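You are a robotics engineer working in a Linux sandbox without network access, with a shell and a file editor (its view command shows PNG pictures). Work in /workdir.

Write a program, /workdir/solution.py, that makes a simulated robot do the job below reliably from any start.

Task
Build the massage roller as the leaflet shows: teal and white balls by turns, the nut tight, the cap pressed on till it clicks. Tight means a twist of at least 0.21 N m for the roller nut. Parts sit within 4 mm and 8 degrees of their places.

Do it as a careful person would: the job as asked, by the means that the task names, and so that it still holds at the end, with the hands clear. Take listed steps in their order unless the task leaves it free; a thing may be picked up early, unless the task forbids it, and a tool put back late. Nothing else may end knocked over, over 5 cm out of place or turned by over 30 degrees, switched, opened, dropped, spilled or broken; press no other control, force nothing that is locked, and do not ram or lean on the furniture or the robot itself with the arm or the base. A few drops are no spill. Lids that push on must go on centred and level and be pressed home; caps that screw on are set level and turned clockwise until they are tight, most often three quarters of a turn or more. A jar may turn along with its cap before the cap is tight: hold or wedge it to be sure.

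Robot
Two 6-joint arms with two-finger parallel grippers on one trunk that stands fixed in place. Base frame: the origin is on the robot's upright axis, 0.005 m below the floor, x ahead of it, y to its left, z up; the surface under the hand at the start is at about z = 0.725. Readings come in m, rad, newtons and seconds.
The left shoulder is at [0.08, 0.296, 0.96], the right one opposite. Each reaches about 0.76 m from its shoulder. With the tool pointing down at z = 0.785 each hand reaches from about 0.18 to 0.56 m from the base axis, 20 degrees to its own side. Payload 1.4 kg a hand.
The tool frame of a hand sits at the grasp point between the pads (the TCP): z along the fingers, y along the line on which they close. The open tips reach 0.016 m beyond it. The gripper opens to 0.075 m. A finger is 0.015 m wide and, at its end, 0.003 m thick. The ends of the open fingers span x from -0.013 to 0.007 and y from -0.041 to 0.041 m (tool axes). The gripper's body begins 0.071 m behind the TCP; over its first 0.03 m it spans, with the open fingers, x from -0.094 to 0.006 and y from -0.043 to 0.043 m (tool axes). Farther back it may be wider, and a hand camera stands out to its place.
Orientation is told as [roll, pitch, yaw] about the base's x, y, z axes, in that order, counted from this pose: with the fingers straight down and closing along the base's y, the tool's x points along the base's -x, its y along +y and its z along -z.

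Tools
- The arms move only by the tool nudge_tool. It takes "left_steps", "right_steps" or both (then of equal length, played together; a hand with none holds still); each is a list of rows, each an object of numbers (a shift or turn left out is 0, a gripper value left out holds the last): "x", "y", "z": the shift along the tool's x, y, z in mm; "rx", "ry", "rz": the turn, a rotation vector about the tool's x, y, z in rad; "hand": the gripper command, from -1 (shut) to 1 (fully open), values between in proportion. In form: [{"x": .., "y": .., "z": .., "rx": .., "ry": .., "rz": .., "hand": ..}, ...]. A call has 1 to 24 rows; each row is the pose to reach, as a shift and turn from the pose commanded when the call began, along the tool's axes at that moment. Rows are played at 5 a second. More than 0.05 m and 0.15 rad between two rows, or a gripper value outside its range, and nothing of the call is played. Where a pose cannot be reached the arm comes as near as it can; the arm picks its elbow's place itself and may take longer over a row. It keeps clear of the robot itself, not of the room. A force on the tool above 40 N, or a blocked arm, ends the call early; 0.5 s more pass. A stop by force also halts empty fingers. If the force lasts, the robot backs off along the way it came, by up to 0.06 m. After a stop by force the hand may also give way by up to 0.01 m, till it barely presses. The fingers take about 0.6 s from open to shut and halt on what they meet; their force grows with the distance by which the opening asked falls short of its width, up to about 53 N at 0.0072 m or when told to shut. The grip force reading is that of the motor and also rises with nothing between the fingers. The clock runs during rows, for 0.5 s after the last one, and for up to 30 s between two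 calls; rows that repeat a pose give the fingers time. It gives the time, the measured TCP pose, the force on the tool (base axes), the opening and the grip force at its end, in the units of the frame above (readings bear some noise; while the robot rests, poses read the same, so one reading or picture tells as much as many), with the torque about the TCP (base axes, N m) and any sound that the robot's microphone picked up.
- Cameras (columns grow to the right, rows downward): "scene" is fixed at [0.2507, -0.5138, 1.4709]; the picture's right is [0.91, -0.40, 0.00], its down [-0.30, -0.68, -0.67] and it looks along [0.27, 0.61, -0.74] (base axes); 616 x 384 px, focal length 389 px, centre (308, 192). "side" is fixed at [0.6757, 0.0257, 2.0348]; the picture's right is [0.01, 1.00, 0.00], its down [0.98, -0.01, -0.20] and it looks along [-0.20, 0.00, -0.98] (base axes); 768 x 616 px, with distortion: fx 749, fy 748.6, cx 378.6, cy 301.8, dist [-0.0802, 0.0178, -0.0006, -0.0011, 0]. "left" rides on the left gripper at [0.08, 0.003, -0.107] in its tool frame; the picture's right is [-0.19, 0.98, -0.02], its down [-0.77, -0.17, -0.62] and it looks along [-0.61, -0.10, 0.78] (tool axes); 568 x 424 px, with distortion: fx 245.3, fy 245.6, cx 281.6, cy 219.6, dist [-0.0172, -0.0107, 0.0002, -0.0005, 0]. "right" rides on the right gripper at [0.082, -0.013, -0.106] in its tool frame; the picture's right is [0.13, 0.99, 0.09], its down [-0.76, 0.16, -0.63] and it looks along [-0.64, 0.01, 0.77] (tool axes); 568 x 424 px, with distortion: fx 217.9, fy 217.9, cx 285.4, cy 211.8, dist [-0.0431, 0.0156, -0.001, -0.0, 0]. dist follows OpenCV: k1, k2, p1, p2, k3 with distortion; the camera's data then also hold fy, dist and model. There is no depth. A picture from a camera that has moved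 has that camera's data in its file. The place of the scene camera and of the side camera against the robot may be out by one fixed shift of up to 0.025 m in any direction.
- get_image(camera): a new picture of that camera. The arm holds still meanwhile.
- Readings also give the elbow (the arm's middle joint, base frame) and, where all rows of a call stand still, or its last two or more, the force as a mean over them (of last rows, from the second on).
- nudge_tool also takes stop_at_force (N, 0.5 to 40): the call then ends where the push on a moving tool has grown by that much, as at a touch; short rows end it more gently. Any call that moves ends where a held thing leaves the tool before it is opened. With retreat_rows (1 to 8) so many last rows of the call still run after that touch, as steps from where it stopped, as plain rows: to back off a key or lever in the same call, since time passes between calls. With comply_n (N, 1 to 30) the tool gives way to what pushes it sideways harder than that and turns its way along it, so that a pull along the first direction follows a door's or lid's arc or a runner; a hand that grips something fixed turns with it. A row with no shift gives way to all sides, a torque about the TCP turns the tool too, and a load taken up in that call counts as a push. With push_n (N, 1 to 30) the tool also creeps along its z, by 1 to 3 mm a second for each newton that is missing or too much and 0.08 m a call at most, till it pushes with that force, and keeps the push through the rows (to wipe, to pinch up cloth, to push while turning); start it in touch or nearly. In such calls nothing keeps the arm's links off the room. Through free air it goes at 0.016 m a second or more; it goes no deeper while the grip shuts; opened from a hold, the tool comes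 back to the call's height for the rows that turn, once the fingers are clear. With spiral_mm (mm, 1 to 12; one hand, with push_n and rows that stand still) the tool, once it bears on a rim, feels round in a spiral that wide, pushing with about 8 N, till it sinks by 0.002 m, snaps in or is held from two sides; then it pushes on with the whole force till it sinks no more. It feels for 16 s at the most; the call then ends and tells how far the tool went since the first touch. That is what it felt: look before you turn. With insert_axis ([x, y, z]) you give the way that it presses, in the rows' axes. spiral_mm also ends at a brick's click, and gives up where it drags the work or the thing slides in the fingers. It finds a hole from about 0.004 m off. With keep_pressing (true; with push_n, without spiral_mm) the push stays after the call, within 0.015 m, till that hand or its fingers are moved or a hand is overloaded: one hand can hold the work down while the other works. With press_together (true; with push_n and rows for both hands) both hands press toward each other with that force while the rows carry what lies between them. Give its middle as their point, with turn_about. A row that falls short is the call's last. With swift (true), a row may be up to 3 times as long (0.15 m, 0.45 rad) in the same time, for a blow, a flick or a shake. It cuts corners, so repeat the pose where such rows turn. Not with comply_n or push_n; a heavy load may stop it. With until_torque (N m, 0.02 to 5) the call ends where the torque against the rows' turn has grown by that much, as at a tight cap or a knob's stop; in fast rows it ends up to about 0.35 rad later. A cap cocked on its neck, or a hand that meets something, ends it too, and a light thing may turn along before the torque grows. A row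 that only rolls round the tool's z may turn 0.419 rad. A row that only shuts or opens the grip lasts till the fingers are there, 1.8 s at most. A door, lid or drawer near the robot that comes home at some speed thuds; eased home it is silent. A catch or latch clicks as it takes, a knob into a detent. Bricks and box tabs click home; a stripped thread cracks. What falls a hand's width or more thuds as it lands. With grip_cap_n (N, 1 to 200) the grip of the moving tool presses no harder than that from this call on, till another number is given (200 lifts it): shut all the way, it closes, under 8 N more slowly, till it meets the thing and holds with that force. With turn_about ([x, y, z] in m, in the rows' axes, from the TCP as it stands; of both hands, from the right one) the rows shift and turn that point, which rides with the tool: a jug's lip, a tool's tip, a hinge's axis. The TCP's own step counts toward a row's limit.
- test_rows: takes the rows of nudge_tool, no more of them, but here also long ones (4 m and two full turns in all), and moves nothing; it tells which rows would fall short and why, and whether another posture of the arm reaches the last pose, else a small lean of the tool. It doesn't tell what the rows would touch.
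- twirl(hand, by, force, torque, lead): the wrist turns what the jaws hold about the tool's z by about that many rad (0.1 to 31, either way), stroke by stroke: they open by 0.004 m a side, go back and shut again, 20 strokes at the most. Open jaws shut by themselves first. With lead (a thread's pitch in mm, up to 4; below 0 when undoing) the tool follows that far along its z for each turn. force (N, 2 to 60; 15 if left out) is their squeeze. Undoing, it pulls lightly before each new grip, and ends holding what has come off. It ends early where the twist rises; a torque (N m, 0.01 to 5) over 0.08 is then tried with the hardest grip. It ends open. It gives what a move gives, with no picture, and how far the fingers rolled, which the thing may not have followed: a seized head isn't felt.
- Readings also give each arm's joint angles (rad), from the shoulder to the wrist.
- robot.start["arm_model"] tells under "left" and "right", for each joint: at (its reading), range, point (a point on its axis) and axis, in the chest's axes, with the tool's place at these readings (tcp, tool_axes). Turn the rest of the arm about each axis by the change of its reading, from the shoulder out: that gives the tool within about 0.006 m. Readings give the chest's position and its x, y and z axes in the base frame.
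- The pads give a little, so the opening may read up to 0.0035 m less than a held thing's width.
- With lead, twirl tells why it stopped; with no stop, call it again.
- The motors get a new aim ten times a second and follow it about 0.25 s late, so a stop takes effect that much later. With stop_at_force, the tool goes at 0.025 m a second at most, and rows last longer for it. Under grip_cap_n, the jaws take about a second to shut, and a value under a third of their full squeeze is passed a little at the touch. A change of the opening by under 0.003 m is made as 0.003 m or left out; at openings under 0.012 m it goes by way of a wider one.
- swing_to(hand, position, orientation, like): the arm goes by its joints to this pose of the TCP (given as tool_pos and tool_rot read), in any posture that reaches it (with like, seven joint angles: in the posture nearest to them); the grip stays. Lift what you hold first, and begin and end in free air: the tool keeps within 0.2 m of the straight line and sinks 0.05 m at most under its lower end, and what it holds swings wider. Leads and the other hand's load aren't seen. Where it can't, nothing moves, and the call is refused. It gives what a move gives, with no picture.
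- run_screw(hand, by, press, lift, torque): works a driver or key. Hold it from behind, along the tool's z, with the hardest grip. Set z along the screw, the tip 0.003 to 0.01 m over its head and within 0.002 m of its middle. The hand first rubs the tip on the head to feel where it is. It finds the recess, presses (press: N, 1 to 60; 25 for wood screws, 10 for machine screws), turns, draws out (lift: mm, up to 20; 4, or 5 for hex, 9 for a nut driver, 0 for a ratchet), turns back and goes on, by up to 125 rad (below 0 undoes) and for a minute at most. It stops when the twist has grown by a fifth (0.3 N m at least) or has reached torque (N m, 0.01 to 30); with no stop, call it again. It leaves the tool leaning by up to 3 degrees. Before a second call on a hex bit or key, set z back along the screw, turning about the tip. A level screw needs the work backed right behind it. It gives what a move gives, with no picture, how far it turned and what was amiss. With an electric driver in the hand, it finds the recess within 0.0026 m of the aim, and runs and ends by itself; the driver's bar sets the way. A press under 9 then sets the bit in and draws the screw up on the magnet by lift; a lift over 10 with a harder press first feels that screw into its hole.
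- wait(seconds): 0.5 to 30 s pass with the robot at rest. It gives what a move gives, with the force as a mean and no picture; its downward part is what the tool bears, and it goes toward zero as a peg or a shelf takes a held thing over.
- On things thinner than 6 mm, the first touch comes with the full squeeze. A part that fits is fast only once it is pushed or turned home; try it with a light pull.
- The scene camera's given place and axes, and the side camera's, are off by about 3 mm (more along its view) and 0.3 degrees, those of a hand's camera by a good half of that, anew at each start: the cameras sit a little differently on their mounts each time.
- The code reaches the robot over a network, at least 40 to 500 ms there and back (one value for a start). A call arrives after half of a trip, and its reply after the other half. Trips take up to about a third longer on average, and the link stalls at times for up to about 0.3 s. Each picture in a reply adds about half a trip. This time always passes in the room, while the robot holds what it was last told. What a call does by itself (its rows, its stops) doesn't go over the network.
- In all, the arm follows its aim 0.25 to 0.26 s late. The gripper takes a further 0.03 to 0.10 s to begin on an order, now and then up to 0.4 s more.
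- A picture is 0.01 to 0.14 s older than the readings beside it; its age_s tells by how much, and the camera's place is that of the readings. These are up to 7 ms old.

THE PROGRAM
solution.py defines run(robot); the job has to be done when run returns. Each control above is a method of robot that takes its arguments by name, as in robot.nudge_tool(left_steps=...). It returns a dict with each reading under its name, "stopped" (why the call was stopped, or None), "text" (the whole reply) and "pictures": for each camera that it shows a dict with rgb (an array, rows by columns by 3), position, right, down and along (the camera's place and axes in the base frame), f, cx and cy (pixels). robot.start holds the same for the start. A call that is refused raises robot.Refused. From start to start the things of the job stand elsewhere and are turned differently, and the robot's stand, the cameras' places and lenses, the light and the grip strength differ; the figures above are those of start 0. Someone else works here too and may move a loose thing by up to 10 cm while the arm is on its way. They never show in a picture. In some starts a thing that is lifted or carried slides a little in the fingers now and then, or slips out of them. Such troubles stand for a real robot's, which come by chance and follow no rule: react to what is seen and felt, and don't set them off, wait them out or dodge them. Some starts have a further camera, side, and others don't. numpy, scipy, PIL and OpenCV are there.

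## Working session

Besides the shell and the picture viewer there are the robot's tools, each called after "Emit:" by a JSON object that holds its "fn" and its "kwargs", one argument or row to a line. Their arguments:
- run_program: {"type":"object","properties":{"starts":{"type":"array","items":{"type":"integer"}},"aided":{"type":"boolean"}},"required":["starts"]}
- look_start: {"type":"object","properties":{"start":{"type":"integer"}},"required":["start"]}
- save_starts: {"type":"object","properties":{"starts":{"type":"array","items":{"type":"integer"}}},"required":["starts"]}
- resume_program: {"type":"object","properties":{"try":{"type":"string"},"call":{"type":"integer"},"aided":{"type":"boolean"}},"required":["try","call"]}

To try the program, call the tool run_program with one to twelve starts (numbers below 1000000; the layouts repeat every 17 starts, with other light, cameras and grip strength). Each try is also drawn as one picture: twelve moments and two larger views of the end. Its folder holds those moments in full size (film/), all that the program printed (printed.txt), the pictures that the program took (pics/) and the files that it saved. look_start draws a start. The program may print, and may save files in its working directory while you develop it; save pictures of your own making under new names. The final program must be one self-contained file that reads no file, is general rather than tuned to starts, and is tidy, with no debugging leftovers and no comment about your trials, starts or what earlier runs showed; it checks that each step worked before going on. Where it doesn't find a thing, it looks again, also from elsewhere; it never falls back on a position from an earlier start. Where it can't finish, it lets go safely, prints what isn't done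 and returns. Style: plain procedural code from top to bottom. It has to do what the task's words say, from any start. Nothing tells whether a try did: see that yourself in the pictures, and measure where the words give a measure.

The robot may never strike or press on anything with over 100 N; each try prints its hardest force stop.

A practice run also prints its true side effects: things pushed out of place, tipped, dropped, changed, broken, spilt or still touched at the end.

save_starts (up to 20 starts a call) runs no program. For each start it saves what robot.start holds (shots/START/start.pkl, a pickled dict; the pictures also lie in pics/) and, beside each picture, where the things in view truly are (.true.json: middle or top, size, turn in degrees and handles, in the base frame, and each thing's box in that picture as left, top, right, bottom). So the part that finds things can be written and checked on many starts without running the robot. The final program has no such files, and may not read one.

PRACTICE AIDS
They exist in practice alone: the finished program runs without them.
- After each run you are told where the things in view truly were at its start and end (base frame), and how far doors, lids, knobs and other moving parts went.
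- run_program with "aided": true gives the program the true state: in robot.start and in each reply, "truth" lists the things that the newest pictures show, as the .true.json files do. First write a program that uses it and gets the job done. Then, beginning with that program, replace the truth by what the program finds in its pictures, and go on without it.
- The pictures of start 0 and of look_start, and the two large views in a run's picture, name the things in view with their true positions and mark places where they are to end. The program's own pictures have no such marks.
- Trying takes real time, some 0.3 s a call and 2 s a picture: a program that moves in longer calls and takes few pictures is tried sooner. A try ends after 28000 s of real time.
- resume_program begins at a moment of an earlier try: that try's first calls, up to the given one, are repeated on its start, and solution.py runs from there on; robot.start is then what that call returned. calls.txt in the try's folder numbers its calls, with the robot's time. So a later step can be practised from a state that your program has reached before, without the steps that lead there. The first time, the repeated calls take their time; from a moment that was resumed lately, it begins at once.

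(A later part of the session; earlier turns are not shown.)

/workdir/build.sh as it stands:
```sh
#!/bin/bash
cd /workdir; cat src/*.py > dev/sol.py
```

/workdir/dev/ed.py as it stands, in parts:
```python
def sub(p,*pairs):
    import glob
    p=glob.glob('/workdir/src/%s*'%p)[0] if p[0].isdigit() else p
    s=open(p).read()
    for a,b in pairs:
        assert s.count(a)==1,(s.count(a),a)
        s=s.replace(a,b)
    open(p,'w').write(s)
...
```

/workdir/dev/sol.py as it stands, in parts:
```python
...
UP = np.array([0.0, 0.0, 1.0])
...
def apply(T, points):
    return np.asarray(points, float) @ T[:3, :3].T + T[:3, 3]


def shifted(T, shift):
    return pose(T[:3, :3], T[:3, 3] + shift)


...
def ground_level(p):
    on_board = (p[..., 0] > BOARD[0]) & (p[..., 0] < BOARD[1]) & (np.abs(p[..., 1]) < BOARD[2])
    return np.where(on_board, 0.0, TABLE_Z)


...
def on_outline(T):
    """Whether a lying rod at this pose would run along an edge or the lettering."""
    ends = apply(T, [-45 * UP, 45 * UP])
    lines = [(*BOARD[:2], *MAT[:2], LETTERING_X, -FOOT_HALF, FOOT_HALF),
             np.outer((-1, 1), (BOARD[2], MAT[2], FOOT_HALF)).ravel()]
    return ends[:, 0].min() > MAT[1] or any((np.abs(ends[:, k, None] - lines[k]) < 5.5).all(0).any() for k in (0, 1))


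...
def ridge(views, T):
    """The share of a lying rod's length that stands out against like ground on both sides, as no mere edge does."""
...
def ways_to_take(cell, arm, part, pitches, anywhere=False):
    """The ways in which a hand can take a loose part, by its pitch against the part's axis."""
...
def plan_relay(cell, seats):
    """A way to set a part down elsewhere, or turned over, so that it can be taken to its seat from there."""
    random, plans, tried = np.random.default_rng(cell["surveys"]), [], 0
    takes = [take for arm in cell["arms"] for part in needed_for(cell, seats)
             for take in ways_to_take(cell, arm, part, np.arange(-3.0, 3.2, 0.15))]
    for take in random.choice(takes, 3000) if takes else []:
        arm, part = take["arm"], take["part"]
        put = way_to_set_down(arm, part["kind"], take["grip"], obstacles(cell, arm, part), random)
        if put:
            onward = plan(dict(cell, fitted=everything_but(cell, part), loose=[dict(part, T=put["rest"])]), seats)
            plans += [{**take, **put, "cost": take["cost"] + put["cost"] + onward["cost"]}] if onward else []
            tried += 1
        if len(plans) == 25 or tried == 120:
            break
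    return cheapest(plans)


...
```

```bash
cd /workdir && cat src/33_shapes.py src/35_find.py
```

```text
# ---------------------------------------------------------------- fitting a shape to pictures

def hides(shape, T, points, eye, margin):
    """Which points the shape, grown by margin, covers as seen from eye."""
    p = apply(inverse(T), points)
    d = apply(inverse(T), eye) - p + 1e-9
    covered = np.zeros(len(p), bool)
    for radius, low, high in shape["solids"] + shape.get("cone", []):
        metric = vec(1, 1, shape.get("sphere", 0))
        a, b, c = (d * d) @ metric, (p * d) @ metric, (p * p) @ metric - (radius + margin) ** 2
        root = np.sqrt(np.maximum(b * b - a * c, 0))
        ends = np.sort((vec(low - margin, high + margin) - p[:, 2:]) / d[:, 2:], 1).clip(0, 1)
        covered |= np.maximum((-b - root) / a, ends[:, 0]) < np.minimum((-b + root) / a, ends[:, 1])
    return covered


def edges(shape, T, eye):
    """Points on a shape's rims, holes and outline from eye, with the edges' directions."""
    e = apply(inverse(T), eye)
    rings = [(vec(x, y, z), UP, radius, 16) for x, y, z, radius in shape["rims"]]
    rows = []
    for radius, low, high in shape["solids"]:
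        if shape.get("sphere"):
            share, out = (radius / norm(e)) ** 2, circle(0, unit(e), 1, 48)
            rows.append(np.c_[share * e + np.sqrt(1 - share) * radius * out, np.cross(unit(e), out)])
            continue
        rings += [(z * UP, UP, radius, 64 if radius > 20 else 32 if radius > 7 else 12) for z in (low, high)]
        for side in (-1, 1):
            out = rot(side * np.arccos(radius / max(norm(e[:2]), radius)) * UP) @ unit(e * (1, 1, 0))
            line = radius * out + np.linspace(low, high, 42 if high - low > 45 else 7)[1:-1, None] * UP
            rows.append(np.c_[line, np.tile(side * UP, (len(line), 1))])
    for centre, axis, radius, count in rings:
        out = circle(0, axis, 1, count)
        rows.append(np.c_[centre + radius * out, np.cross(axis, out)])
    for out in circle(0, UP, 1, 4) if shape.get("foot") else []:
        along = np.cross(UP, out)
        line = FOOT_HALF * (out + np.linspace(-0.95, 0.95, 40)[:, None] * along)
        rows.append(np.c_[line + FOOT_TOP * (out @ e < FOOT_HALF) * UP, np.tile(along, (len(line), 1))])
    rows = np.vstack(rows)
    return apply(T, rows[:, :3]), rows[:, 3:] @ T[:3, :3].T


def edge_peaks(view, points, directions, reach):
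    """Pixels and normals of these edge points, and the offsets and strengths of the edges near each."""
    pixels = project(view, points)
    normals = unit(project(view, points + 0.1 * directions) - pixels)[:, ::-1] * [-1, 1]
    offsets = np.arange(-reach - 1.5, reach + 1.51, 0.5)
    colours = profiles(view, pixels, normals, offsets)
    slope = norm(rise(colours @ TONES))
    a, b, c = slope[:, :-2], slope[:, 1:-1], slope[:, 2:]
    contrast = (b / (colours[:, 3:-3] @ LUMA + 60)) ** 2 * (b > a) * (b >= c)
    fraction = np.clip(0.5 * (a - c) / np.minimum(a - 2 * b + c, -1e-6), -0.5, 0.5)
    return pixels, normals, offsets[3:-3] + 0.5 * fraction, contrast / (contrast + 0.08)


def edge_evidence(views, shape, T, freedom, others, width):
    """For each edge point in sight: how far each freedom moves it, and the edges found near it."""
    found = []
    for view in views:
        eye = view["T"][:3, 3]
        points, directions = edges(shape, T, eye)
        seen = in_sight(view, project(view, points)) & ~hides(shape, T, points, eye, -0.2)
        for other in others:
            if seen.any() and norm(np.cross(other["T"][:3, 3] - eye, unit(T[:3, 3] - eye))) < 170:
                seen &= ~hides(SHAPES[other["kind"]], other["T"], points, eye, 0.4)
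        if seen.sum() > 3:
            points, directions = points[seen], directions[seen]
            pixels, normals, offsets, strengths = edge_peaks(view, points, directions, width)
            ray = unit(T[:3, 3] - eye)      # a shape's apparent size is too rough a guide to its distance
            sideways = freedom[:, None, :3] @ (np.eye(3) - np.outer(ray, ray) * (not shape.get("foot")))
            moved = points + 1e-3 * (sideways + np.cross(freedom[:, None, 3:], points - T[:3, 3]))
            found.append((1e3 * ((project(view, moved) - pixels) * normals).sum(2).T, offsets, strengths))
    return [np.vstack(column) for column in zip(*found)]


def fit_shape(views, shape, guess, freedom, others=()):
    """Fits a shape to the edges in the pictures. Each row of freedom is a likely change of its pose.

    Returns the pose and the share of its edges that the pictures confirm.
    """
    found = edge_evidence(views, shape, guess, freedom, others, 14)
    if not found:
        return guess, 0.0
    J, offsets, strengths = found
    rows, x, random = np.arange(len(J))[:, None], np.zeros(len(freedom)), np.random.default_rng(0)
    padded = np.pad(strengths, ((0, 0), (6, 6)))
    worth = np.max([np.roll(padded, k, 1) * (1 - (k / 5) ** 2) for k in range(-4, 5)], 0)
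    for scale in (1.4, 0.7, 0.25):
        trials = np.vstack([x, x + scale * random.normal(size=(250 * len(x), len(x)))])
        index = np.clip(2 * J @ trials.T + worth.shape[1] / 2, 0, worth.shape[1] - 1).astype(int)
        x = trials[(worth[rows, index].mean(0) - 0.006 * (trials ** 2).sum(1)).argmax()]
    for blur in (1.2, 0.7):
        found = edge_evidence(views, shape, changed(guess, x @ freedom), freedom, others, 3)
        if not found:
            return guess, 0.0
        J, offsets, strengths = found
        offsets, rows = offsets + (J @ x)[:, None], np.arange(len(J))
        for _ in range(4):
            weights = strengths * np.exp(-0.5 * ((offsets - (J @ x)[:, None]) / blur) ** 2)
            best = weights.argmax(1)
            weight = weights[rows, best]
            certainty = J.T @ (J * weight[:, None]) + np.eye(len(x))
            x = np.linalg.solve(certainty, J.T @ (weight * offsets[rows, best]))
    return changed(guess, x @ freedom), weight.sum() / max(len(J) + 4, 90 * shape.get("foot", 0))


def shifts(x, y, z):
    return np.diag(vec(x, y, z, 0, 0, 0))[:3]


def turn(axis, angle):
    return np.r_[0, 0, 0, angle * np.asarray(axis)][None]


def tilts(angle):
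    return np.vstack([turn((1, 0, 0), angle), turn((0, 1, 0), angle)])


def beads(shape):
    """Spheres (x, y, z, radius) that line a shape's sides and top."""
    if shape.get("sphere"):
        return vec((0, 0, 0, 15.2))
    rows = []
    for radius, low, high in shape["solids"]:
        size = min(radius if radius < 9 else 4.5, max((high - low) / 2, 2.5))
        rings = [(z, radius - size) for z in np.linspace(high - size, low + size, max(int((high - low) / size), 1))]
        for z, ring in rings + [(high - size, ring) for ring in np.arange(radius - 2.4 * size, 0, -1.4 * size)]:
            rows += [(*p, size) for p in circle(z * UP, UP, ring, int(5 * ring / size) + 1)]
    return np.unique(np.round(rows, 1), axis=0)


BEADS = {kind: beads(shape) for kind, shape in SHAPES.items()}


def beads_at(kind, T):
    return np.c_[apply(T, BEADS[kind][:, :3]), BEADS[kind][:, 3]]


def spacing(a, b):
    """The least gap between two sets of spheres."""
    return (cdist(a[:, :3], b[:, :3]) - a[:, 3:] - b[:, 3]).min(initial=999)


# ---------------------------------------------------------------- finding the loose parts

MAP_STEP = 1.25
MAP = np.mgrid[-275:215:MAP_STEP, -365:365:MAP_STEP, 0:1].squeeze().transpose(1, 2, 0)
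MAP_LEVELS = (-4, 0, 4, 6, 8, 13, 15.5, 19, 27)
# How far from upright a part may come to rest, the likeliest first; a fallen rod may lean on something.
LEANS = {"rod": (0, *np.pi / 2 - vec(0, 0.1, 0.2, 0.3, 0.42, 0.55)), "cap": (0, np.pi / 2, np.pi),
         "nut": (0, np.pi, np.pi / 2, 0.83), "washer": (0, np.pi / 2, 0.35)}
SPHERE = {"solids": [(14.9, -16, 16)], "rims": [], "sphere": True}


def ground_level(p):
    on_board = (p[..., 0] > BOARD[0]) & (p[..., 0] < BOARD[1]) & (np.abs(p[..., 1]) < BOARD[2])
    return np.where(on_board, 0.0, TABLE_Z)


def edge_image(view, pixels):
    """The edges in a resampled picture, as complex numbers of twice their angle, and where it is valid."""
    pixels = np.ascontiguousarray(pixels, np.float32)
    image = cv2.remap(view["rgb"] @ TONES, pixels, None, cv2.INTER_LINEAR)
    free = cv2.erode(cv2.remap(view["free"], pixels, None, cv2.INTER_NEAREST), np.ones((5, 5)))
    slope = (cv2.Sobel(image, -1, 0, 1) + 1j * cv2.Sobel(image, -1, 1, 0)) ** 2 @ np.ones(3, np.float32)
    return free * slope / (np.abs(slope) + 0.24 * (image[..., 0] + 96) ** 2), free


def edge_map(views, z):
    """The edges that the pictures agree on at height z, as seen from above."""
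    total, weights = 0, 0.05
    coarse = cv2.resize(MAP, None, fx=0.25, fy=0.25, interpolation=cv2.INTER_AREA) + z * UP
    for view in views:
        away = view["T"][:3, 3] - coarse
        detail = (view["f"][0] * away[..., 2] / norm(away) ** 2).clip(0, 0.8) ** 2
        layers = cv2.resize(np.float32(np.dstack([project(view, coarse), detail])), MAP.shape[1::-1])
        found, free = edge_image(view, layers[..., :2])
        total, weights = total + layers[..., 2] * found, weights + layers[..., 2] * free
    return total / weights


def shape_map(layers, shape, T):
    """How well the shape, with the axes and height of T, fits the layered edge maps at each place."""
    eye = vec(0.01, 0, 9000)
    points, directions = edges(shape, T, eye)
    seen = ~hides(shape, T, points, eye, -0.2) & ~hides(shape, T, points + 3 * UP, eye, 0.1)
    seen &= np.abs(directions[:, 2]) < 0.5
    points, angles = points[seen], -(directions[seen, 0] + 1j * directions[seen, 1]) ** 2
    half = int(np.abs(points[:, :2]).max() / MAP_STEP) + 3
    x, y = np.exp(-0.5 * (np.arange(-half, half + 1)[:, None] * MAP_STEP - points.T[:2, None]) ** 2)
    levels = np.abs(points[:, 2:] - list(layers)).argmin(1)
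    score = 0
    for k, layer in enumerate(layers.values()):
        if (levels == k).any():
            kernel = (x * angles * (levels == k)) @ y.T / (x.sum(0) @ y.sum(0))
            score += cv2.filter2D(layer.real, -1, kernel.real) + cv2.filter2D(layer.imag, -1, kernel.imag)
    return score


def standing_rod_map(views):
    """How well two upright edges, a rod's width apart, rise from each place."""
    total, count = 0, 30
    lean, heading = np.mgrid[0:1.6:0.008, -np.pi:np.pi:0.004]
    sphere = np.dstack([np.sin(lean) * np.cos(heading), np.sin(lean) * np.sin(heading), -np.cos(lean)])
    for view in views:
        eye = view["T"][:3, 3]
        found, free = edge_image(view, project(view, eye + 100 * sphere))
        sums = np.float32(np.dstack([-found.real.clip(None, 0.2), free]) * (lean > 0.3)[..., None]).cumsum(0)
        away = MAP - eye
        far, toward = norm(away[..., :2]) + 1, np.arctan2(away[..., 1], away[..., 0]) + np.pi
        left, right = (np.subtract(*[cv2.remap(
            sums, np.float32((toward + side / far) / 0.004), np.float32(np.arctan2(far, eye[2] - z) / 0.008),
            cv2.INTER_LINEAR, borderMode=cv2.BORDER_REPLICATE) for z in (100, 5)]) for side in (-3.8, 3.8))
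        total, count = total + np.minimum(left, right)[..., 0], count + left[..., 1]
    return total / count


def peaks(score, least, count):
    """The best places of a map, with their scores."""
    best = (score >= cv2.dilate(score, np.ones((11, 11)))) & (score > least)
    order = np.argsort(-score[best])[:count]
    return list(zip(score[best][order], MAP[best][order]))


def resting_pose(kind, R):
    """The pose of a part with these axes that rests on the ground at the origin."""
    depth = -edges(SHAPES[kind], pose(R, 0), vec(9000, 3000, 0))[0][:, 2].min()
    return pose(R, (13.9 if "ball" in kind else depth) * UP)


def leaning(yaw, lean):
    return rot(yaw * UP) @ rot(vec(0, lean, 0))


def likely_poses(layers, kind, lean=0.0):
    """Poses at which parts of this kind may rest with their axes leaning by so much."""
    span, step = {"base": (np.pi / 2, 0.04), "disc": (np.pi / 2, 0.1), "rod": (2 * np.pi, 0.055)}.get(
        kind, (2 * np.pi, 0.3 if 0 < lean < np.pi else 2 * np.pi))
    found = []
    for yaw, level in itertools.product(np.arange(0, span, step), (0.0, TABLE_Z)):
        T = shifted(resting_pose(kind, leaning(yaw, lean)), level * UP)
        score = shape_map(layers, SHAPES[kind], T) * (ground_level(MAP) == level)
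        found += [(fit, shifted(T, p)) for fit, p in peaks(score, 0.1, 30)]
    poses = []
    for _, T in sorted(found, key=lambda f: -f[0]):
        if len(poses) < 60 and sum(norm(T[:3, 3] - other[:3, 3]) < 20 for other in poses) < min(span / step, 3):
            poses.append(T)
    return poses


def guesses_at(cell, views, layers, kind, lean):
    """Poses worth examining. A fallen rod shows best among the edges that the first survey didn't have."""
    if kind != "rod":
        return likely_poses(layers, kind, lean)
    if lean:
        return likely_poses({z: layers[z] - 0.7 * cell["first layers"][z] for z in layers}, kind, lean)
    return [pose(np.eye(3), foot + (ground_level(foot) + 53) * UP) for _, foot in peaks(standing_rod_map(views), 0.1, 12)]


def on_outline(T):
    """Whether a lying rod at this pose would run along an edge or the lettering."""
    ends = apply(T, [-45 * UP, 45 * UP])
    lines = [(*BOARD[:2], *MAT[:2], LETTERING_X, -FOOT_HALF, FOOT_HALF),
             np.outer((-1, 1), (BOARD[2], MAT[2], FOOT_HALF)).ravel()]
    return ends[:, 0].min() > MAT[1] or any((np.abs(ends[:, k, None] - lines[k]) < 5.5).all(0).any() for k in (0, 1))


def tint(views, T, kind):
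    """A part's colour in the pictures against the board's: brightness, red over green, green over blue."""
    radius, _, top = max(SHAPES[kind]["solids"])
    points = apply(T, circle(0 * UP if kind not in ("disc", "washer", "nut") else top * UP, UP, 0.65 * radius, 12))
    if kind == "rod":
        points = apply(T, np.linspace(-45 * UP, 45 * UP, 12))
    colours = [np.ones((1, 3))]
    for view in views:
        pixels = project(view, points)
        colours.append(sample(view["rgb"], pixels)[in_sight(view, pixels)] / view["board"])
    logs = np.log(np.vstack(colours) + 0.05)
    return np.median(np.c_[logs @ LUMA, -np.diff(logs)], 0)


def bore_of_ball(views, centre):
    """The direction of a ball's bore, from where its surface is darkest against the ring round it."""
    z = np.linspace(0, 1, 1500)[:, None]
    axes = np.sqrt(1 - z ** 2) * np.cos(np.arange(1500)[:, None] * 2.39996 - (0, np.pi / 2, 0)) * (1, 1, 0) + z * UP
    a = unit(np.cross(axes, vec(0.1, 1, -0.01)))
    ring = np.array([np.cos(t) * a + np.sin(t) * np.cross(axes, a) for t in np.arange(8) * np.pi / 4])
    total, weights = 0, 1.0
    for view, end in itertools.product(views, (1, -1)):
        inner, outer = (project(view, centre + end * height * axes + radius * ring)
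                        for radius, height in ((3.6, 13.7), (7.6, 13.0)))
        toward = view["T"][:3, 3] - centre
        weight = (end * axes @ unit(toward) - 0.35).clip(0, 0.3) * in_sight(view, outer).all(0) * 600 / norm(toward)
        contrast = np.log((sample(view["grey"], outer) + 10) / (sample(view["grey"], inner) + 10))
        total, weights = total + weight * np.tanh(contrast / 0.4).mean(0), weights + weight
    score = total / weights
    return axes[score.argmax()]


def hollowness(views, T, end):
    """How much darker the middle of a cap's end is than its rim; a middling value if no picture shows that end."""
    total, weights = 0.02, 0.1
    for view in views:
        inner, outer = (project(view, apply(T, circle(8 * end * UP, UP, radius, 12))) for radius in (2, 6))
        weight = max(end * T[:3, 2] @ unit(view["T"][:3, 3] - T[:3, 3]) - 0.3, 0) * in_sight(view, outer).all()
        total += weight * np.log((sample(view["grey"], outer).mean() + 10) / (sample(view["grey"], inner).mean() + 10))
        weights += weight
    return total / weights


def ridge(views, T):
    """The share of a lying rod's length that stands out against like ground on both sides, as no mere edge does."""
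    line, aside = apply(T, np.linspace(-45 * UP, 45 * UP, 19)), 9 * unit(np.cross(T[:3, 2], UP))
    stands_out = [[False]]
    for view in views:
        pixels = project(view, np.array([line, line + aside, line - aside]))
        middle, left, right = sample(view["rgb"], pixels)[:, in_sight(view, pixels).all(0)] @ TONES
        stands_out.append(np.minimum(norm(middle - left), norm(middle - right)) > 2 * norm(left - right) + 25)
    return np.concatenate(stands_out).mean()


def with_axis(T, axis):
    """The pose turned the shortest way till its z lies along axis."""
    return changed(T, np.r_[0, 0, 0, unit(np.cross(T[:3, 2], axis) + 1e-9) * np.arccos(np.clip(T[:3, 2] @ axis, -1, 1))])


def nearest_views(views, point, count):
    views = [view for view in views if in_sight(view, project(view, point[None]))[0]]
    return sorted(views, key=lambda view: norm(view["T"][:3, 3] - point) / view["f"][0])[:count]


def has_colour(views, kind, T):
    _, colour, leeway = KIT[kind]
    return (np.abs(tint(views, T, kind) - colour) < leeway).all()


def examine_fallen_rod(cell, views, guess, others):
    """The pose and support of a fallen rod, whose slope and ends show but weakly; it has to be new or to stand out."""
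    freedom = np.vstack([shifts(1.5, 1.5, 1.5), turn(UP, 0.03), tilts(0.03)])
    T, support = fit_shape(views, SHAPES["rod"], guess, freedom, others)
    if support < 0.25 or T[0, 3] < MAT[0] or abs(T[1, 3]) > MAT[2] + 10:
        return T, 0.0
    at_first = fit_shape(nearest_views(cell["first views"], T[:3, 3], 8), SHAPES["rod"], T, freedom / 2, others)[1]
    if not (support > at_first + 0.1 or ridge(views, T) > 0.22):
        return T, 0.0
    tips = [np.r_[z * UP, angle * np.cross(T[:3, 2], UP)] for z in (-4, 0, 4) for angle in (-0.1, 0, 0.1)]
    slides = [np.r_[along * T[:3, 2], 0, 0, 0] for along in range(-25, 26, 5)]
    for changes in (tips, slides):
        T, support = max((fit_shape(views, SHAPES["rod"], changed(T, change), freedom, others) for change in changes),
                         key=lambda fit: fit[1])
    at_first = fit_shape(nearest_views(cell["first views"], T[:3, 3], 8), SHAPES["rod"], T, freedom / 2, others)[1]
    note('  fallen', T[:3, 3], T[:3, 2], support, at_first, ridge(views, T))
    real = support - 0.2 > at_first > 0 or ridge(views, T) > 0.22 and not on_outline(T)
    return T, (support + 0.05) * real


def examine(cell, views, kind, guess, others):
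    """The pose of a loose part of this kind near the guess, and how well the pictures bear it out."""
    views, shape = nearest_views(views, guess[:3, 3], 8), SHAPES[kind]
    if not views or not has_colour(views, kind, guess):
        return guess, 0.0
    if kind == "rod" and guess[2, 2] < 0.99:
        return examine_fallen_rod(cell, views, guess, others)
    if "ball" in kind:
        guess = fit_shape(views, SPHERE, guess, shifts(2, 2, 1), others)[0]
        bore = bore_of_ball(views, guess[:3, 3])
        guess = with_axis(guess, UP if bore[2] > np.cos(0.25) else bore)
    twist = turn(UP, 0.04 if guess[2, 2] > 0.99 else 0.15)
    T, support = fit_shape(views, shape, guess, np.vstack([shifts(1.5, 1.5, 0.5), twist]), others)
    if "ball" not in kind and support > 0.15:
        tipped, freedom = T, np.vstack([shifts(1.5, 1.5, 1.5), twist, tilts(2.5 / np.max(shape["solids"]))])
        for _ in range(2):
            tipped, better = fit_shape(views, shape, tipped, freedom, others)
        if better > support + 0.08:
            T, support = tipped, better - 0.08
    return T, 0.0 if kind == "cap" and hollowness(views, T, 1) > hollowness(views, T, -1) else support


def overlaps(part, others):
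    own = beads_at(part["kind"], part["T"])
    return any(spacing(own, beads_at(other["kind"], other["T"])) < -3 for other in others
               if norm(other["T"][:3, 3] - part["T"][:3, 3]) < 170)


def moved_along(fitted, T):
    """The fitted parts as they stand with the first of them, the base, at T."""
    return [dict(part, T=T @ np.linalg.solve(fitted[0]["T"], part["T"])) for part in fitted]


def find_base(cell, views, guesses=()):
    """Notes where the base, which stands loose on the board, is now; False if the pictures don't show it."""
    fitted, last = cell["fitted"], cell["fitted"][0]["T"]
    views = nearest_views(views, last[:3, 3], 6) if len(views) > 6 else views
    nearby = [changed(last, np.r_[shift, twist * UP]) for shift in circle(0, UP, 5, 5) for twist in (-0.05, 0.05)]
    freedom, T, support = np.vstack([shifts(2, 2, 0)[:2], turn(UP, 0.04)]), last, 0.0
    for guess in [last, *guesses, *nearby]:
        twist = difference(last, guess)[5]
        guess = changed(guess, turn(UP, wrap(twist, np.pi / 2) - twist)[0])
        others = moved_along(fitted, guess)[1:] + held_parts(cell)
        fit = fit_shape(views, SHAPES["base"], guess, freedom, others)
        if fit[1] > support + 0.05:
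            T, support = fit
        if support > (0.35 if guess is last else 0.45):
            break
    note('  base', support, T[:2, 3], round(1e3 * rotvec(T[:3, :3])[2]))
    if support > 0.3:
        cell["fitted"] = moved_along(fitted, T)
    return support > 0.3


def find_parts(cell, views, layers):
    """The loose parts that the pictures show, as many of each kind as are not yet fitted.

    While one is missing or doubtful, less likely ways of resting are tried. Where there seem to be
    too many, those count less that nothing has come of before.
    """
    parts = list(cell["fitted"])
    for kind in KIT:
        wanted, found, chosen = KIT[kind][0] - sum(part["kind"] == kind for part in parts), [], []
        for lean in LEANS.get(kind, [0]):
            if sum(part["rank"] > (0.5 if kind == "rod" else 0.7) for part in chosen) == wanted:
                break
            for guess in guesses_at(cell, views, layers, kind, lean):
                if not overlaps({"kind": kind, "T": guess}, parts):
                    T, support = examine(cell, views, kind, guess, parts)
                    doubts = min(sum(norm(T[:3, 3] - place) < 15 for place in cell["doubted"]), 3)
                    if support > (0.2 if "ball" in kind else 0.33):
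                        found.append({"kind": kind, "T": T, "rank": support + 0.05 * (T[2, 2] - doubts)})
            chosen = []
            for part in sorted(found, key=lambda part: -part["rank"]):
                if len(chosen) < wanted and not overlaps(part, parts + chosen):
                    chosen.append(part)
        parts += chosen
    return parts[len(cell["fitted"]):]
```

```bash
cd /workdir && cat src/40_arms.py src/45_look.py src/47_space.py src/50_motion.py src/60_survey.py
```

```text
# ---------------------------------------------------------------- where the hands truly are

# How far each of an arm's errors may go: its base and its camera (shift, turn), then for each
# joint the offset, the sag per N m and the play.
ERROR_SPREAD = np.r_[np.repeat([15, 0.01, 0.1], [3, 2, 1]), np.repeat([0.7, 0.002], 3),
                     np.repeat([0.05, 0.005, 0.002], 6)]
READING_SPREAD = np.repeat([0.1, 8e-4, 8e-4], [3, 3, 6])


def make_arm(robot, hand):
    start, side = robot.start, 1 if hand == "left" else -1
    model = start["arm_model"][hand]
    picture = start["pictures"].get(hand) or robot.get_image(camera=hand)["pictures"][hand]
    arm = {"robot": robot, "hand": hand, "side": side, "range": np.array(model["range"])[JOINTS].T,
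           "shoulder": 1000 * np.array(start["chest position"]) + (60, 300 * side, 0),
           "axes": np.eye(3)[[2, 1, 1, 1, 0, 2]] * (-side, 1, -side),
           "mount": inverse(read_pose(start, hand)) @ make_view(picture)["read"],
           "base": pose(np.eye(3), -BOARD_LEVEL * UP),
           "errors": np.zeros(30), "sightings": [], "offset": np.zeros(6),
           "aim": np.array(model["at"])[JOINTS], "held": None, "press": 0.0, "clicked": False,
           "drag": vec((0, 2, 5, 0, 0, 0), (0, -2, -5, 0, 0, 0)) / 1000}
    take_reading(arm, start)
    return arm


def take_reading(arm, reply):
    hand = arm["hand"]
    q = np.array(reply[hand + "_joint angles"])[JOINTS]
    T, axes, points = chain(arm, q)
    miss = np.r_[difference(T, read_pose(reply, hand)), np.zeros(6)]
    J = np.vstack([jacobian(axes, points, T[:3, 3]), np.eye(6)])
    arm["q"] = q + np.linalg.lstsq(J / READING_SPREAD[:, None], miss / READING_SPREAD, rcond=None)[0]
    arm["gap"], arm["reply"] = 1000 * reply[hand + "_finger_gap"], reply


def joint_loads(arm, q, strain):
    return np.array([np.ones(6), weight_torques(arm, q), np.tanh(strain / 0.003)])


def true_chain(arm, q, loads=None):
    """Tool pose, joint axes and joint points that truly go with these readings (board frame)."""
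    loads = joint_loads(arm, q, np.zeros(6)) if loads is None else loads
    base = changed(arm["base"], arm["errors"][:6])
    T, axes, points = chain(arm, q + (arm["errors"][12:].reshape(3, 6) * loads).sum(0))
    return base @ T, axes @ base[:3, :3].T, apply(base, points)


def tool_at(arm, q):
    return changed(true_chain(arm, q)[0], arm["offset"])


def tool_now(arm):
    return tool_at(arm, arm["q"])


def held_parts(cell):
    return [{"kind": arm["held"]["kind"], "T": tool_now(arm) @ arm["held"]["grip"]}
            for arm in cell["arms"] if arm["held"]]


def camera_mount(arm):
    return changed(arm["mount"], arm["errors"][6:12])


def calibrate(arm, view):
    """Adds a located picture to the arm's sightings and fits the arm's errors to them all."""
    q = arm["q"]
    spread = 4 * np.linalg.inv(view["certainty"]) + np.diag(np.repeat([0.4, 0.0012], 3) ** 2)
    others = [s for s in arm["sightings"] if norm(s[0] - q) > 0.12]
    latest = (q, joint_loads(arm, q, q - arm["aim"]), view["T"], np.linalg.inv(spread))
    arm["sightings"] = others[:8] + others[8:][-30:] + [latest]
    for _ in range(3 if len(others) < 6 else 1):
        H, g = np.diag(ERROR_SPREAD ** -2.0), -arm["errors"] / ERROR_SPREAD ** 2
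        for q, loads, seen, weight in arm["sightings"]:
            tool, axes, points = true_chain(arm, q, loads)
            camera = tool @ camera_mount(arm)
            by_base = np.eye(6)
            by_base[:3, 3:] = np.cross(np.eye(3), camera[:3, 3] - arm["base"][:3, 3]).T
            by_joint = jacobian(axes, points, camera[:3, 3])
            J = np.hstack([by_base, np.kron(np.eye(2), tool[:3, :3])] + [by_joint * load for load in loads])
            H, g = H + J.T @ weight @ J, g + J.T @ weight @ difference(camera, seen)
        arm["errors"] = arm["errors"] + np.linalg.solve(H, g)


def reach(arm, goal, spare=0.06):
    """The joint readings at which the tool truly has the goal pose; None if it is out of reach."""
    true = joints_for(arm, inverse(changed(arm["base"], arm["errors"][:6])) @ changed(goal, -arm["offset"]), spare)
    if true is None:
        return None
    q = true - arm["errors"][12:18]
    q = q - arm["errors"][18:24] * weight_torques(arm, q)
    return q if ((q > arm["range"][0] + spare) & (q < arm["range"][1] - spare)).all() else None


# ---------------------------------------------------------------- looking

def mask_arms(cell, view, T):
    """Marks the pixels that the arms cover for a camera at T."""
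    cube = vec(*itertools.product((-1, 1), repeat=3))
    view["free"][:] = 1
    for arm in cell["arms"]:
        tool, points = tool_now(arm), true_chain(arm, arm["q"])[2]
        own = view["camera"] == arm["hand"]
        tool = T @ inverse(camera_mount(arm)) if own else tool
        bodies = [apply(tool, corners) for corners in hand_corners(arm["gap"])]
        if not own:
            bodies.append(apply(tool @ arm["mount"], 18 * cube - 10 * UP))
            bodies += [np.vstack([a + 32 * cube, b + 32 * cube]) for a, b in zip(points[1:], points[2:])]
        for body in bodies:
            body = np.linspace(body[:, None], body, 4).reshape(-1, 3)
            body = body[unit(apply(inverse(T), body))[:, 2] > 0.3]
            if len(body) > 2:
                cv2.fillConvexPoly(view["free"], cv2.convexHull(np.int32(project(view, body, T).round())), 0)
    view["free"] = cv2.erode(view["free"], np.ones((5, 5)))


def take_picture(cell, camera):
    return dict(make_view(cell["robot"].get_image(camera=camera)["pictures"][camera]), camera=camera)


def locate(view, guess, new):
    """The view with the pose at which the board shows its camera; the guess is rough while the arm is new."""
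    spots = bright_spots(view)
    if new:
        return best_of([track_board(view, spots, guess, (8, 8, 5, 3, 2))] + search_board(view, spots))
    near = track_board(view, spots, guess, (4, 3, 2), 0.2)
    starts = [*circle(0, guess[:3, 2], 3, 4), *circle(0, guess[:3, 2], 10, 10)] if near["score"] < 130 else []
    fits = [near] + [track_board(view, spots, guess, (8, 8, 5, 3, 2), 0.2, start) for start in starts]
    for fit in fits:        # a calibrated arm tells well which way its camera looks
        fit["score"] -= min(norm(difference(guess, fit["T"])[3:] / 0.005) ** 2, 60)
    return best_of(fits)


def look(cell, arm):
    """A picture from a hand's camera with its true pose, which corrects where the hand is taken to be."""
    view, new = take_picture(cell, arm["hand"]), len(arm["sightings"]) < 5
    guess = tool_now(arm) @ camera_mount(arm)
    mask_arms(cell, view, guess)
    view = locate(view, guess, new)
    if view["score"] > (130 if new else 50):
        if not arm["sightings"]:
            board = view["read"] @ inverse(view["T"])
            arm["base"] = inverse(pose(rot(rotvec(board[:3, :3]) * UP), board[:3, 3]))
        calibrate(arm, view)
        arm["offset"] = np.zeros(6)
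    elif new:
        return None
    guess, certainty = tool_now(arm) @ camera_mount(arm), view["certainty"] / 4 * (view["score"] > 30)
    trust = np.diag(np.repeat([1.2, 0.003], 3) ** -2.0)
    view["T"] = changed(guess, np.linalg.solve(certainty + trust, certainty @ difference(guess, view["T"])))
    arm["offset"] = difference(true_chain(arm, arm["q"])[0], view["T"] @ inverse(camera_mount(arm)))
    return view


def look_from_above(cell):
    """A picture from the scene camera with its true pose; None if too little of the board shows."""
    view = take_picture(cell, "scene")
    guesses = [cell["scene"]] if "scene" in cell else [
        changed(arm["base"], arm["errors"][:6]) @ view["read"] for arm in cell["arms"]]
    mask_arms(cell, view, guesses[0])
    spots = bright_spots(view)
    view = best_of([track_board(view, spots, guess, (12, 12, 8, 8, 5, 3, 2)[-3 * len(guesses) - 1:]) for guess in guesses])
    if view["score"] < 250:
        return None
    cell["scene"] = view["T"]
    mask_arms(cell, view, view["T"])
    return view


# ---------------------------------------------------------------- keeping clear

FIXTURES = np.vstack([np.c_[PEGS - 3 * UP, np.full(len(PEGS), 4.5)], np.c_[SOCKETS - 7 * UP, np.full(4, 9.5)],
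                      [(x, y, FOOT_TOP - 5, 5.5) for x in range(-50, 51, 10) for y in range(-50, 51, 10)
                       if np.hypot(x, y) > DRUM_RADIUS]])
BODY_EDGE = (150, 945)      # x and z of the upper front edge of the robot's body, in the base frame
# Spheres round a hand, in tool axes: good enough for the other arm to keep away from.
HAND_BEADS = vec(*[(x, side * y, z, radius) for side in (-1, 1) for x, y, z, radius in (
    (0, 12, 0, 18), (0, 36, 0, 18), (-14, 30, -32, 32), (-18, 30, -72, 38), (-68, 22, -86, 36), (-44, 0, -125, 44))])


def link_beads(arm, q):
    """Spheres round an arm's links, its camera and the camera's stalk."""
    T, _, points = true_chain(arm, q)
    joints = np.c_[points[1:], (55, 52, 45, 44, 44)]
    stalk = np.linspace((*apply(T @ arm["mount"], -12 * UP), 21), (*apply(T, -100 * UP), 12), 6)
    return np.vstack([np.linspace(a, b, count) for a, b, count in zip(joints, joints[1:], (5, 8, 3, 2))] + [stalk])


def arm_beads(arm, q):
    return np.vstack([link_beads(arm, q), np.c_[apply(true_chain(arm, q)[0], HAND_BEADS[:, :3]), HAND_BEADS[:, 3]]])


def everything_but(cell, part):
    return [other for other in cell["fitted"] + cell["loose"] if other is not part]


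def obstacles(cell, arm, without=None, berth=30):
    """Spheres round everything that this arm has to keep off; the other arm gets a wide berth."""
    other = arm["other"]
    return np.vstack([FIXTURES, arm_beads(other, other["q"]) + (0, 0, 0, berth)]
                     + [beads_at(part["kind"], part["T"]) for part in everything_but(cell, without)])


def hand_spacing(T, gap, spheres):
    """The least gap between a hand at T and these spheres."""
    p = apply(inverse(T), spheres[:, :3])
    near = norm(p - (-35, 0, -65)) < spheres[:, 3] + 135
    p, radii = p[near], spheres[near, 3]
    mirrored = np.c_[p[:, 0], np.abs(p[:, 1]) - gap / 2, p[:, 2]]
    return min(((points @ planes[:, :3].T + planes[:, 3]).max(1) - radii).min(initial=40)
               for points, bodies in ((mirrored, FINGER), (p, PALM)) for _, planes in bodies)


def elbow_room(points, radii):
    """How far spheres stay from the leaflet behind the board and, if they can, from the mat's sides."""
    x, y, z = points.T
    beside = np.max([MAT[2] + 25 - np.abs(y), z - 80, -50 - x], 0) - radii
    return np.minimum(BOARD[1] + 15 + z / 4 - x - radii, beside.clip(2)).min()


def body_room(arm, q):
    """How far the hand and its camera stay from the robot's body, beyond the berth that the robot keeps."""
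    T = forward(arm, q)
    points = apply(T, np.vstack([arm["mount"][:3, 3], HAND_BEADS[:, :3]]))
    return (norm((points[:, ::2] - BODY_EDGE).clip(0)) - np.r_[25, HAND_BEADS[:, 3]] - 28).min()


def clearance(arm, q, gap, spheres, held=None):
    """How far an arm, and what it carries, stays from everything; the fingertips may near the ground."""
    T, bodies = true_chain(arm, q)[0], link_beads(arm, q)
    if held:
        bodies = np.vstack([bodies, beads_at(held["kind"], T @ held["grip"])])
    corners = np.vstack(hand_corners(gap))
    bulk = np.vstack([bodies, np.pad(apply(T, corners[corners[:, 2] < -20]), ((0, 0), (0, 1)), constant_values=4)])
    return min(hand_spacing(T, gap, spheres), spacing(bodies, spheres), body_room(arm, q),
               (bulk[:, 2] - bulk[:, 3] - ground_level(bulk)).min(), elbow_room(bulk[:, :3], bulk[:, 3]))


# ---------------------------------------------------------------- moving

def hold_here(arm):
    """Makes the place where the arm has come to rest its aim."""
    hand, reply = arm["hand"], arm["reply"]
    arm["aim"], arm["press"] = arm["q"], 0.0
    T = forward(arm, arm["aim"])
    try:
        take_reading(arm, arm["robot"].swing_to(
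            hand=hand, position=(T[:3, 3] / 1000).tolist(), like=list(reply[hand + "_joint angles"]),
            orientation=Rotation.from_matrix(T[:3, :3] @ FINGERS_DOWN).as_euler("xyz").tolist()))
    except arm["robot"].Refused:
        pass


def send(arm, targets, gap=None, **options):
    """Plays joint aims as rows; False if the call was stopped or fell short."""
    aims = []
    for before, q in zip([arm["aim"]] + targets, targets):
        change = difference(forward(arm, before), forward(arm, q))
        aims += list(np.linspace(before, q, int(max(norm(change[:3]) / 46, norm(change[3:]) / 0.14)) + 2)[1:])
    for first in range(0, len(aims), 24):
        batch, origin = aims[first:first + 24], inverse(forward(arm, arm["aim"]))
        changes = [difference(np.eye(4), origin @ forward(arm, q)).tolist() for q in batch]
        rows = [dict(zip(("x", "y", "z", "rx", "ry", "rz"), change)) for change in changes]
        if gap is not None:
            rows[0]["hand"] = float(gap) / 37.5 - 1
        reply = arm["robot"].nudge_tool(**{arm["hand"] + "_steps": rows}, **options)
        take_reading(arm, reply)
        arm["aim"] = batch[-1]
        arm["clicked"] |= "snap" in reply["text"] or "click" in reply["text"]
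        if reply["stopped"] or "out of reach" in reply["text"]:
            take_reading(arm["other"], reply)
            hold_here(arm)
            hold_here(arm["other"])
            return False
    return True


def lead(arm, q, way):
    """How far each joint's aim has to run ahead to move it that way, against friction, load and press."""
    T, axes, points = chain(arm, q)
    weight = WEIGHTS.get(arm["held"]["kind"], 0.15) if arm["held"] else 0
    spot = apply(T, arm["held"]["grip"][:3, 3] if arm["held"] else FINGERTIPS)
    load = (weight - arm["press"]) * jacobian(axes, points, spot)[2]
    friction = FRICTION[0] + FRICTION[1] * np.abs(weight_torques(arm, q) - load / 1000)
    return way * (friction + np.where(way < 0, *arm["drag"])) + load / STIFFNESS


def follow(arm, path, rest=3, gap=None, free=True, **options):
    """Runs the joints along a path. From a path through free air, it learns their friction."""
    ways = np.clip(np.diff([arm["q"]] + path, axis=0) * len(path) / 0.001, -1, 1)
    aims = [q + lead(arm, q, way) for q, way in zip(path, ways)]
    lately = path[-1] - ([arm["q"]] + path)[-6:][0]
    arrived = send(arm, aims + aims[-1:] * rest, gap, **options)
    if arrived and free and rest >= 3:
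        for j in np.nonzero((lately * ways[-1] > 0.02) & (np.abs(ways[-1]) == 1))[0]:
            arm["drag"][int(ways[-1, j] > 0), j] += 0.3 * np.clip((path[-1] - arm["q"])[j] * ways[-1, j], -0.008, 0.008)
    return arrived


def eased(count):
    """Shares of a way that takes count full steps, with shorter steps at both ends."""
    steps = np.r_[0.5, np.ones(max(int(count), 0)), 0.5, 0.15]
    return np.cumsum(steps) / steps.sum()


def joint_path(arm, q0, q1):
    change = difference(forward(arm, q0), forward(arm, q1))
    count = max(norm(change[:3]) / 32, norm(change[3:]) / 0.11, np.abs(q1 - q0).max() / 0.14)
    return [q0 + share * (q1 - q0) for share in eased(count)]


def bent_path(start, end, bend, shares):
    return start + np.outer(shares, end - start) + np.outer(np.sin(np.pi * shares), bend)


def room_along(arm, path, gaps, spheres, enough):
    """How much more room a fine path leaves than it must, or any figure under enough if it leaves less.

    Near its ends it may be as narrow as it is there. On the way the fingers go from one gap to the other.
    """
    corners = np.array([apply(forward(arm, q), [(60, 0, 60), (90, 0, -110), (-90, 0, -90)]) for q in path[::10]])
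    gone = np.interp(range(len(path)), range(0, len(path), 10), np.r_[0, norm(np.diff(corners, axis=0)).max(1).cumsum()])
    first, last = (clearance(arm, q, gap, spheres, arm["held"]) for q, gap in ((path[0], max(gaps)), (path[-1], gaps[1])))
    needed = np.minimum(first + 0.12 * gone, max(last, -1) + 0.12 * (gone[-1] - gone)).clip(None, 12) - 3
    spare, k = 15, 0
    while k < len(path) and spare >= enough:
        room = clearance(arm, path[k], max(gaps) if gone[k] < min(200, gone[-1] / 2) else gaps[1], spheres, arm["held"])
        spare = min(spare, (room - needed[k]) * np.interp(min(gone[k], gone[-1] - gone[k]), (0, 120), (5, 1)))
        k = max(k + 1, np.searchsorted(gone, gone[k] + np.clip(0.6 * room, 6, 24)))
    return spare


def travel(cell, arm, q, gap=None):
    """Takes an arm through free air to these joint angles, bending its path round what is in the way."""
    if q is None:
        return False
    spheres, start, random = obstacles(cell, arm, berth=12), arm["q"], np.random.default_rng(0)
    best, choice = -8, None
    for size in np.linspace(0, 0.7, 150):
        bend = size * random.normal((0, -0.5, 0, 0.3, 0, 0), (0.5, 0.8, 0.8, 0.6, 0.3, 0))
        path = bent_path(start, q, bend, np.linspace(0, 1, 201))
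        if ((path > arm["range"][0]) & (path < arm["range"][1]))[10:].all():
            enough = max(best + 10 * size, 0)
            spare = room_along(arm, path, (arm["gap"], arm["gap"] if gap is None else gap), spheres, enough)
            if spare > enough:
                best, choice = spare - 10 * size, bend
        if best + 10 * size > 13:
            break
    note('  travel', arm['hand'], round(best, 1), round(size, 2))
    if choice is None:
        return False
    middle, arm["offset"] = (start + q) / 2 + choice, np.zeros(6)
    shares = eased(2 * max(len(joint_path(arm, middle, end)) - 2.5 for end in (start, q)))
    return follow(arm, list(bent_path(start, q, choice, shares)), 4, gap)


def slide(arm, goal, step=12, **options):
    """Moves the tool to the goal on a straight line, by so many mm a row."""
    start = tool_now(arm)
    change = difference(start, goal)
    path = [reach(arm, changed(start, share * change), 0.01)
            for share in eased(max(norm(change[:3]), 150 * norm(change[3:])) / step)]
    return all(q is not None for q in path) and follow(arm, path, **options)


def nudge_joints(arm, change, rest=3, **options):
    """Turns some joints by a little and lets the others rest in their friction."""
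    way = np.sign(change)
    at_ease = arm["q"] + lead(arm, arm["q"], 0 * way)
    needed, strain = arm["q"] + lead(arm, arm["q"], way) - at_ease, arm["aim"] - at_ease
    aim = at_ease + np.where(strain * way > 0.8 * needed * way, strain, needed) * np.abs(way)
    return send(arm, [aim + share * change for share in [0.5] + [1] * (rest + 1)], **options)


def spot_slopes(arm, spot):
    """Where a spot that rides with the tool is, and how each joint shifts it."""
    place, (_, axes, points) = apply(tool_now(arm), spot), true_chain(arm, arm["q"])
    return place, jacobian(axes, points, place)[:3]


def trim(arm, spot, target, tolerance, on_arc=False):
    """Brings a spot that rides with the tool over the target, by the wrist, which moves most finely.

    With on_arc it ends where lowering the shoulder alone will take it to the target.
    """
    for _ in range(5):
        place, J = spot_slopes(arm, spot)
        down = J[:, 1] / J[2, 1] if on_arc else UP
        level = (np.eye(3) - np.outer(down, UP))[:2]
        miss, wrist = level @ (target - place), level @ J[:, 3:5]
        note('  trim', miss, (arm['aim'] - arm['q']) * 1e3)
        if norm(miss) < tolerance:
            return True
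        change = np.linalg.lstsq(wrist, miss, rcond=0.1)[0]
        change *= np.abs(change) * norm(wrist.T) > 0.5 * tolerance
        if not nudge_joints(arm, np.r_[0, 0, 0, change.clip(-0.04, 0.04), 0]):
            break
    return False


def set_gap(arm, gap):
    """Opens or shuts the fingers with the arm at ease."""
    return nudge_joints(arm, np.zeros(6), 1, gap=gap)


def lift(arm, by):
    """Raises the tool by so much, or as far as it goes."""
    for height in np.linspace(by, 5, 10):
        goal = shifted(tool_now(arm), height * UP)
        if reach(arm, goal, 0.015) is not None:
            return slide(arm, goal)
    return False


def push_of(arm):
    """Roughly how hard the shoulder presses the tool down, beyond its friction, in N."""
    strain = arm["aim"] - arm["q"] - lead(arm, arm["q"], np.ones(6))
    return strain[1] * STIFFNESS[1] / -spot_slopes(arm, 0 * UP)[1][2, 1]


def sink(arm, spot, level, force):
    """Lowers a spot to this level by the shoulder, the other joints giving way; False if it bears on something."""
    for _ in range(20):
        place, J = spot_slopes(arm, spot)
        note('  sink', place, round(push_of(arm), 1), ((arm['aim'] - arm['q']) * 1e3).round())
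        if place[2] < level + 0.7:
            return True
        step = np.clip(place[2] - level, 2.5, 5)
        if push_of(arm) > force or not nudge_joints(arm, vec(0, -step / J[2, 1], 0, 0, 0, 0), 1):
            break
    return False


def feel_round(arm, spot, smallest, largest):
    """Circles a spot that bears on a rim ever more widely, by the wrist, so that it can drop in."""
    angles = np.arange(1, 17) * np.pi / 4
    sways = np.linspace(smallest, largest, 16)[:, None] * np.c_[np.cos(angles), np.sin(angles)]
    turns = np.pad(sways @ np.linalg.pinv(spot_slopes(arm, spot)[1][:2, 3:5], 0.2).T, ((0, 0), (3, 1)))
    ways = np.sign(np.diff(turns, axis=0, prepend=0))
    return send(arm, list(arm["aim"] + turns + ways * FRICTION[0]) + [arm["aim"]] * 2)


def press(arm, force):
    """Makes the arm bear straight down with this force from now on, by what it holds or by its fingertips."""
    before = lead(arm, arm["q"], np.zeros(6))
    rows, arm["press"] = int(abs(force - arm["press"]) / 3) + 2, force
    aim = arm["aim"] + lead(arm, arm["q"], np.zeros(6)) - before
    return send(arm, list(np.linspace(arm["aim"], aim, rows)[1:]) + [aim])


# ---------------------------------------------------------------- the survey

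# Poses of the left hand, mirrored for the right: x and y in the base frame, height, yaw, pitch.
HOME = (280, 400, 200, -0.5, 0.0)
FIRST_LOOKS = [(370, 200, 240, -0.4, 0.0), (340, 140, 250, 0.0, 0.0), (400, 260, 240, -0.7, 0.1),
               (400, 130, 230, -0.5, 0.1), (320, 240, 230, 0.3, 0.2), (310, 150, 230, -0.8, 0.2)]
SURVEY = [(400, 270, 200, -0.9, 0.1), (450, 170, 210, 0.0, 0.2), (350, 130, 190, 0.6, 0.0),
          (270, 60, 190, -0.2, 0.0), (280, 290, 160, 0.0, 0.0), (380, 330, 150, -0.6, 0.45)]


def posture(arm, place):
    x, y, height, yaw, pitch = place
    goal = arm["base"] @ pose(tilted(arm["side"] * yaw, pitch), (x, arm["side"] * y, 0))
    goal[2, 3] = height
    return reach(arm, goal, 0.04)


def visit(arm, place):
    """Takes an empty hand that is above all parts to one of these poses."""
    q = posture(arm, place)
    return q is not None and follow(arm, joint_path(arm, arm["q"], q), 4, 1)


def find_board(cell):
    for arm in sorted(cell["arms"], key=lambda arm: abs(tool_now(arm)[1, 3])):
        visit(arm, FIRST_LOOKS[0])
    for arm in cell["arms"]:
        for place in FIRST_LOOKS:
            visit(arm, place)
            if look(cell, arm):
                break
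    return all(arm["sightings"] for arm in cell["arms"])


def park(cell):
    """Takes both hands out to their own sides, the one farther from the roller first."""
    for arm in sorted(cell["arms"], key=lambda arm: -norm(tool_now(arm)[:2, 3])):
        q = posture(arm, HOME)
        if q is not None and norm(q - arm["q"]) > 0.1 and travel(cell, arm, q):
            hold_here(arm)


def survey(cell):
    """Looks the board over, each time from other places, and notes where the base and the loose parts are."""
    views, random = [], np.random.default_rng(cell["surveys"])
    for arm in cell["arms"]:
        park(cell)
        for place in SURVEY:
            q = posture(arm, place + min(cell["surveys"], 1) * random.uniform(-1, 1, 5) * (35, 35, 10, 0.3, 0.1))
            if q is not None and clearance(arm, q, 1, obstacles(cell, arm)) > 1 and travel(cell, arm, q, 1):
                views.append(look(cell, arm))
    park(cell)
    cell["surveys"] += 1
    views = [view for view in views + [look_from_above(cell)] if view]
    if views:
        layers = {z: edge_map(views, z) for z in MAP_LEVELS}
        cell.setdefault("first views", views)
        cell.setdefault("first layers", layers)
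        found = find_base(cell, views, likely_poses(layers, "base")[:6])
        cell["loose"] = find_parts(cell, views, layers) if found else []
    note('SURVEY', len(views), len(cell['loose']), [(p['kind'][:2], *p['T'][:3, 3].round().astype(int).tolist(), round(p['T'][2, 2], 1), round(p['rank'], 2)) for p in cell['loose']])
    return views
```

```bash
cd /workdir && cat dev/ed.py && cat dev/stress_rods.py && cat dev/brief.sh && python - <<'E'
import sys; sys.path.insert(0,'dev')
from ed import *
sub('65',("""for take in ways_to_take(cell, arm, part, np.arange(-3.0, 3.2, 0.15))]""","""for take in ways_to_take(cell, arm, part, np.arange(-3.0, 3.2, 0.15), anywhere=True)]"""))
sub('35',("""    real = support - 0.2 > at_first > 0 or ridge(views, T) > 0.22 and not on_outline(T)
    return T, (support + 0.05) * real
""","""    real = support - 0.2 > at_first > 0 or ridge(views, T) > 0.22 and not on_outline(T)
    line = apply(T, np.linspace(-53 * UP, 53 * UP))
    return shifted(T, (ground_level(line) + 3.9 - line[:, 2]).max(initial=0) * UP), (support + 0.05) * real
"""))
E
./build.sh; python -c "
import sys; sys.path.insert(0,'dev'); import sol"
```

```text
def sub(p,*pairs):
    import glob
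    p=glob.glob('/workdir/src/%s*'%p)[0] if p[0].isdigit() else p
    s=open(p).read()
    for a,b in pairs:
        assert s.count(a)==1,(s.count(a),a)
        s=s.replace(a,b)
    open(p,'w').write(s)
def func(name,new):
    """replace a top-level function"""
    import glob,re
    for p in glob.glob('/workdir/src/*.py'):
        s=open(p).read();m=re.search(r'^def %s\(.*?\n(?=\n\n\S|\Z)'%name,s,re.S|re.M)
        if m:open(p,'w').write(s[:m.start()]+new.strip('\n')+'\n'+s[m.end():] if new.strip() else s[:m.start()-2]+s[m.end():]);return
    raise KeyError(name)
import sys,os,pickle;sys.path.insert(0,'/workdir/dev')
import harness,sol
from sol import *
def run(robot):
    R=harness.attach(sol,robot);real=sol.enter;done=set();rng=np.random.default_rng(int(abs(robot.start['left_tool_pos'][0])*1e4))
    for k in list(sol.STEPS)[1:]:del sol.STEPS[k]
    def enter(cell,way):
        arm=way['arm'];k=len(cell['fitted'])
        if k in done or k==1:return real(cell,way)
        done.add(k);sol.note('STRESS');a=rng.uniform(0,6.3)
        slide(arm,changed(tool_now(arm),vec(0,0,-25,.07*np.cos(a),.07*np.sin(a),0)))
        set_gap(arm,arm['gap']+8);arm['held']=None;lift(arm,30);return False
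    sol.enter=enter
    sol.run(R)
#!/bin/bash
# brief.sh run : mishaps with their context
cd /workdir; for r in "$@"; do echo "== $r feel $(grep -c FEEL runs/$r/dev.txt) retry $(grep -c RETRY runs/$r/dev.txt) slid $(grep -c SLID runs/$r/dev.txt) mishap $(grep -c MISHAP runs/$r/dev.txt) twist $(grep -c TWIST runs/$r/dev.txt) oncap $(grep -c 'ON CAP' runs/$r/dev.txt) $(grep MARK runs/$r/dev.txt | tail -1)"
dev/show.sh $r '\]   |MARK|NUT|trimmed|SURVEY' | sed -E 's/array//g; s/[()]//g; s/ ,/,/g' | awk '/PLAN/{if(f)printf "%s",b; b="";f=0} {b=b $0 "\n"} /MISHAP|RETRY|SLID|TWIST|NOT DOWN|ON CAP|REFUSED/{f=1} /REPLY/&&!/heard: snap/{f=1} END{if(f)printf "%s",b}' | cut -c1-170; done
```

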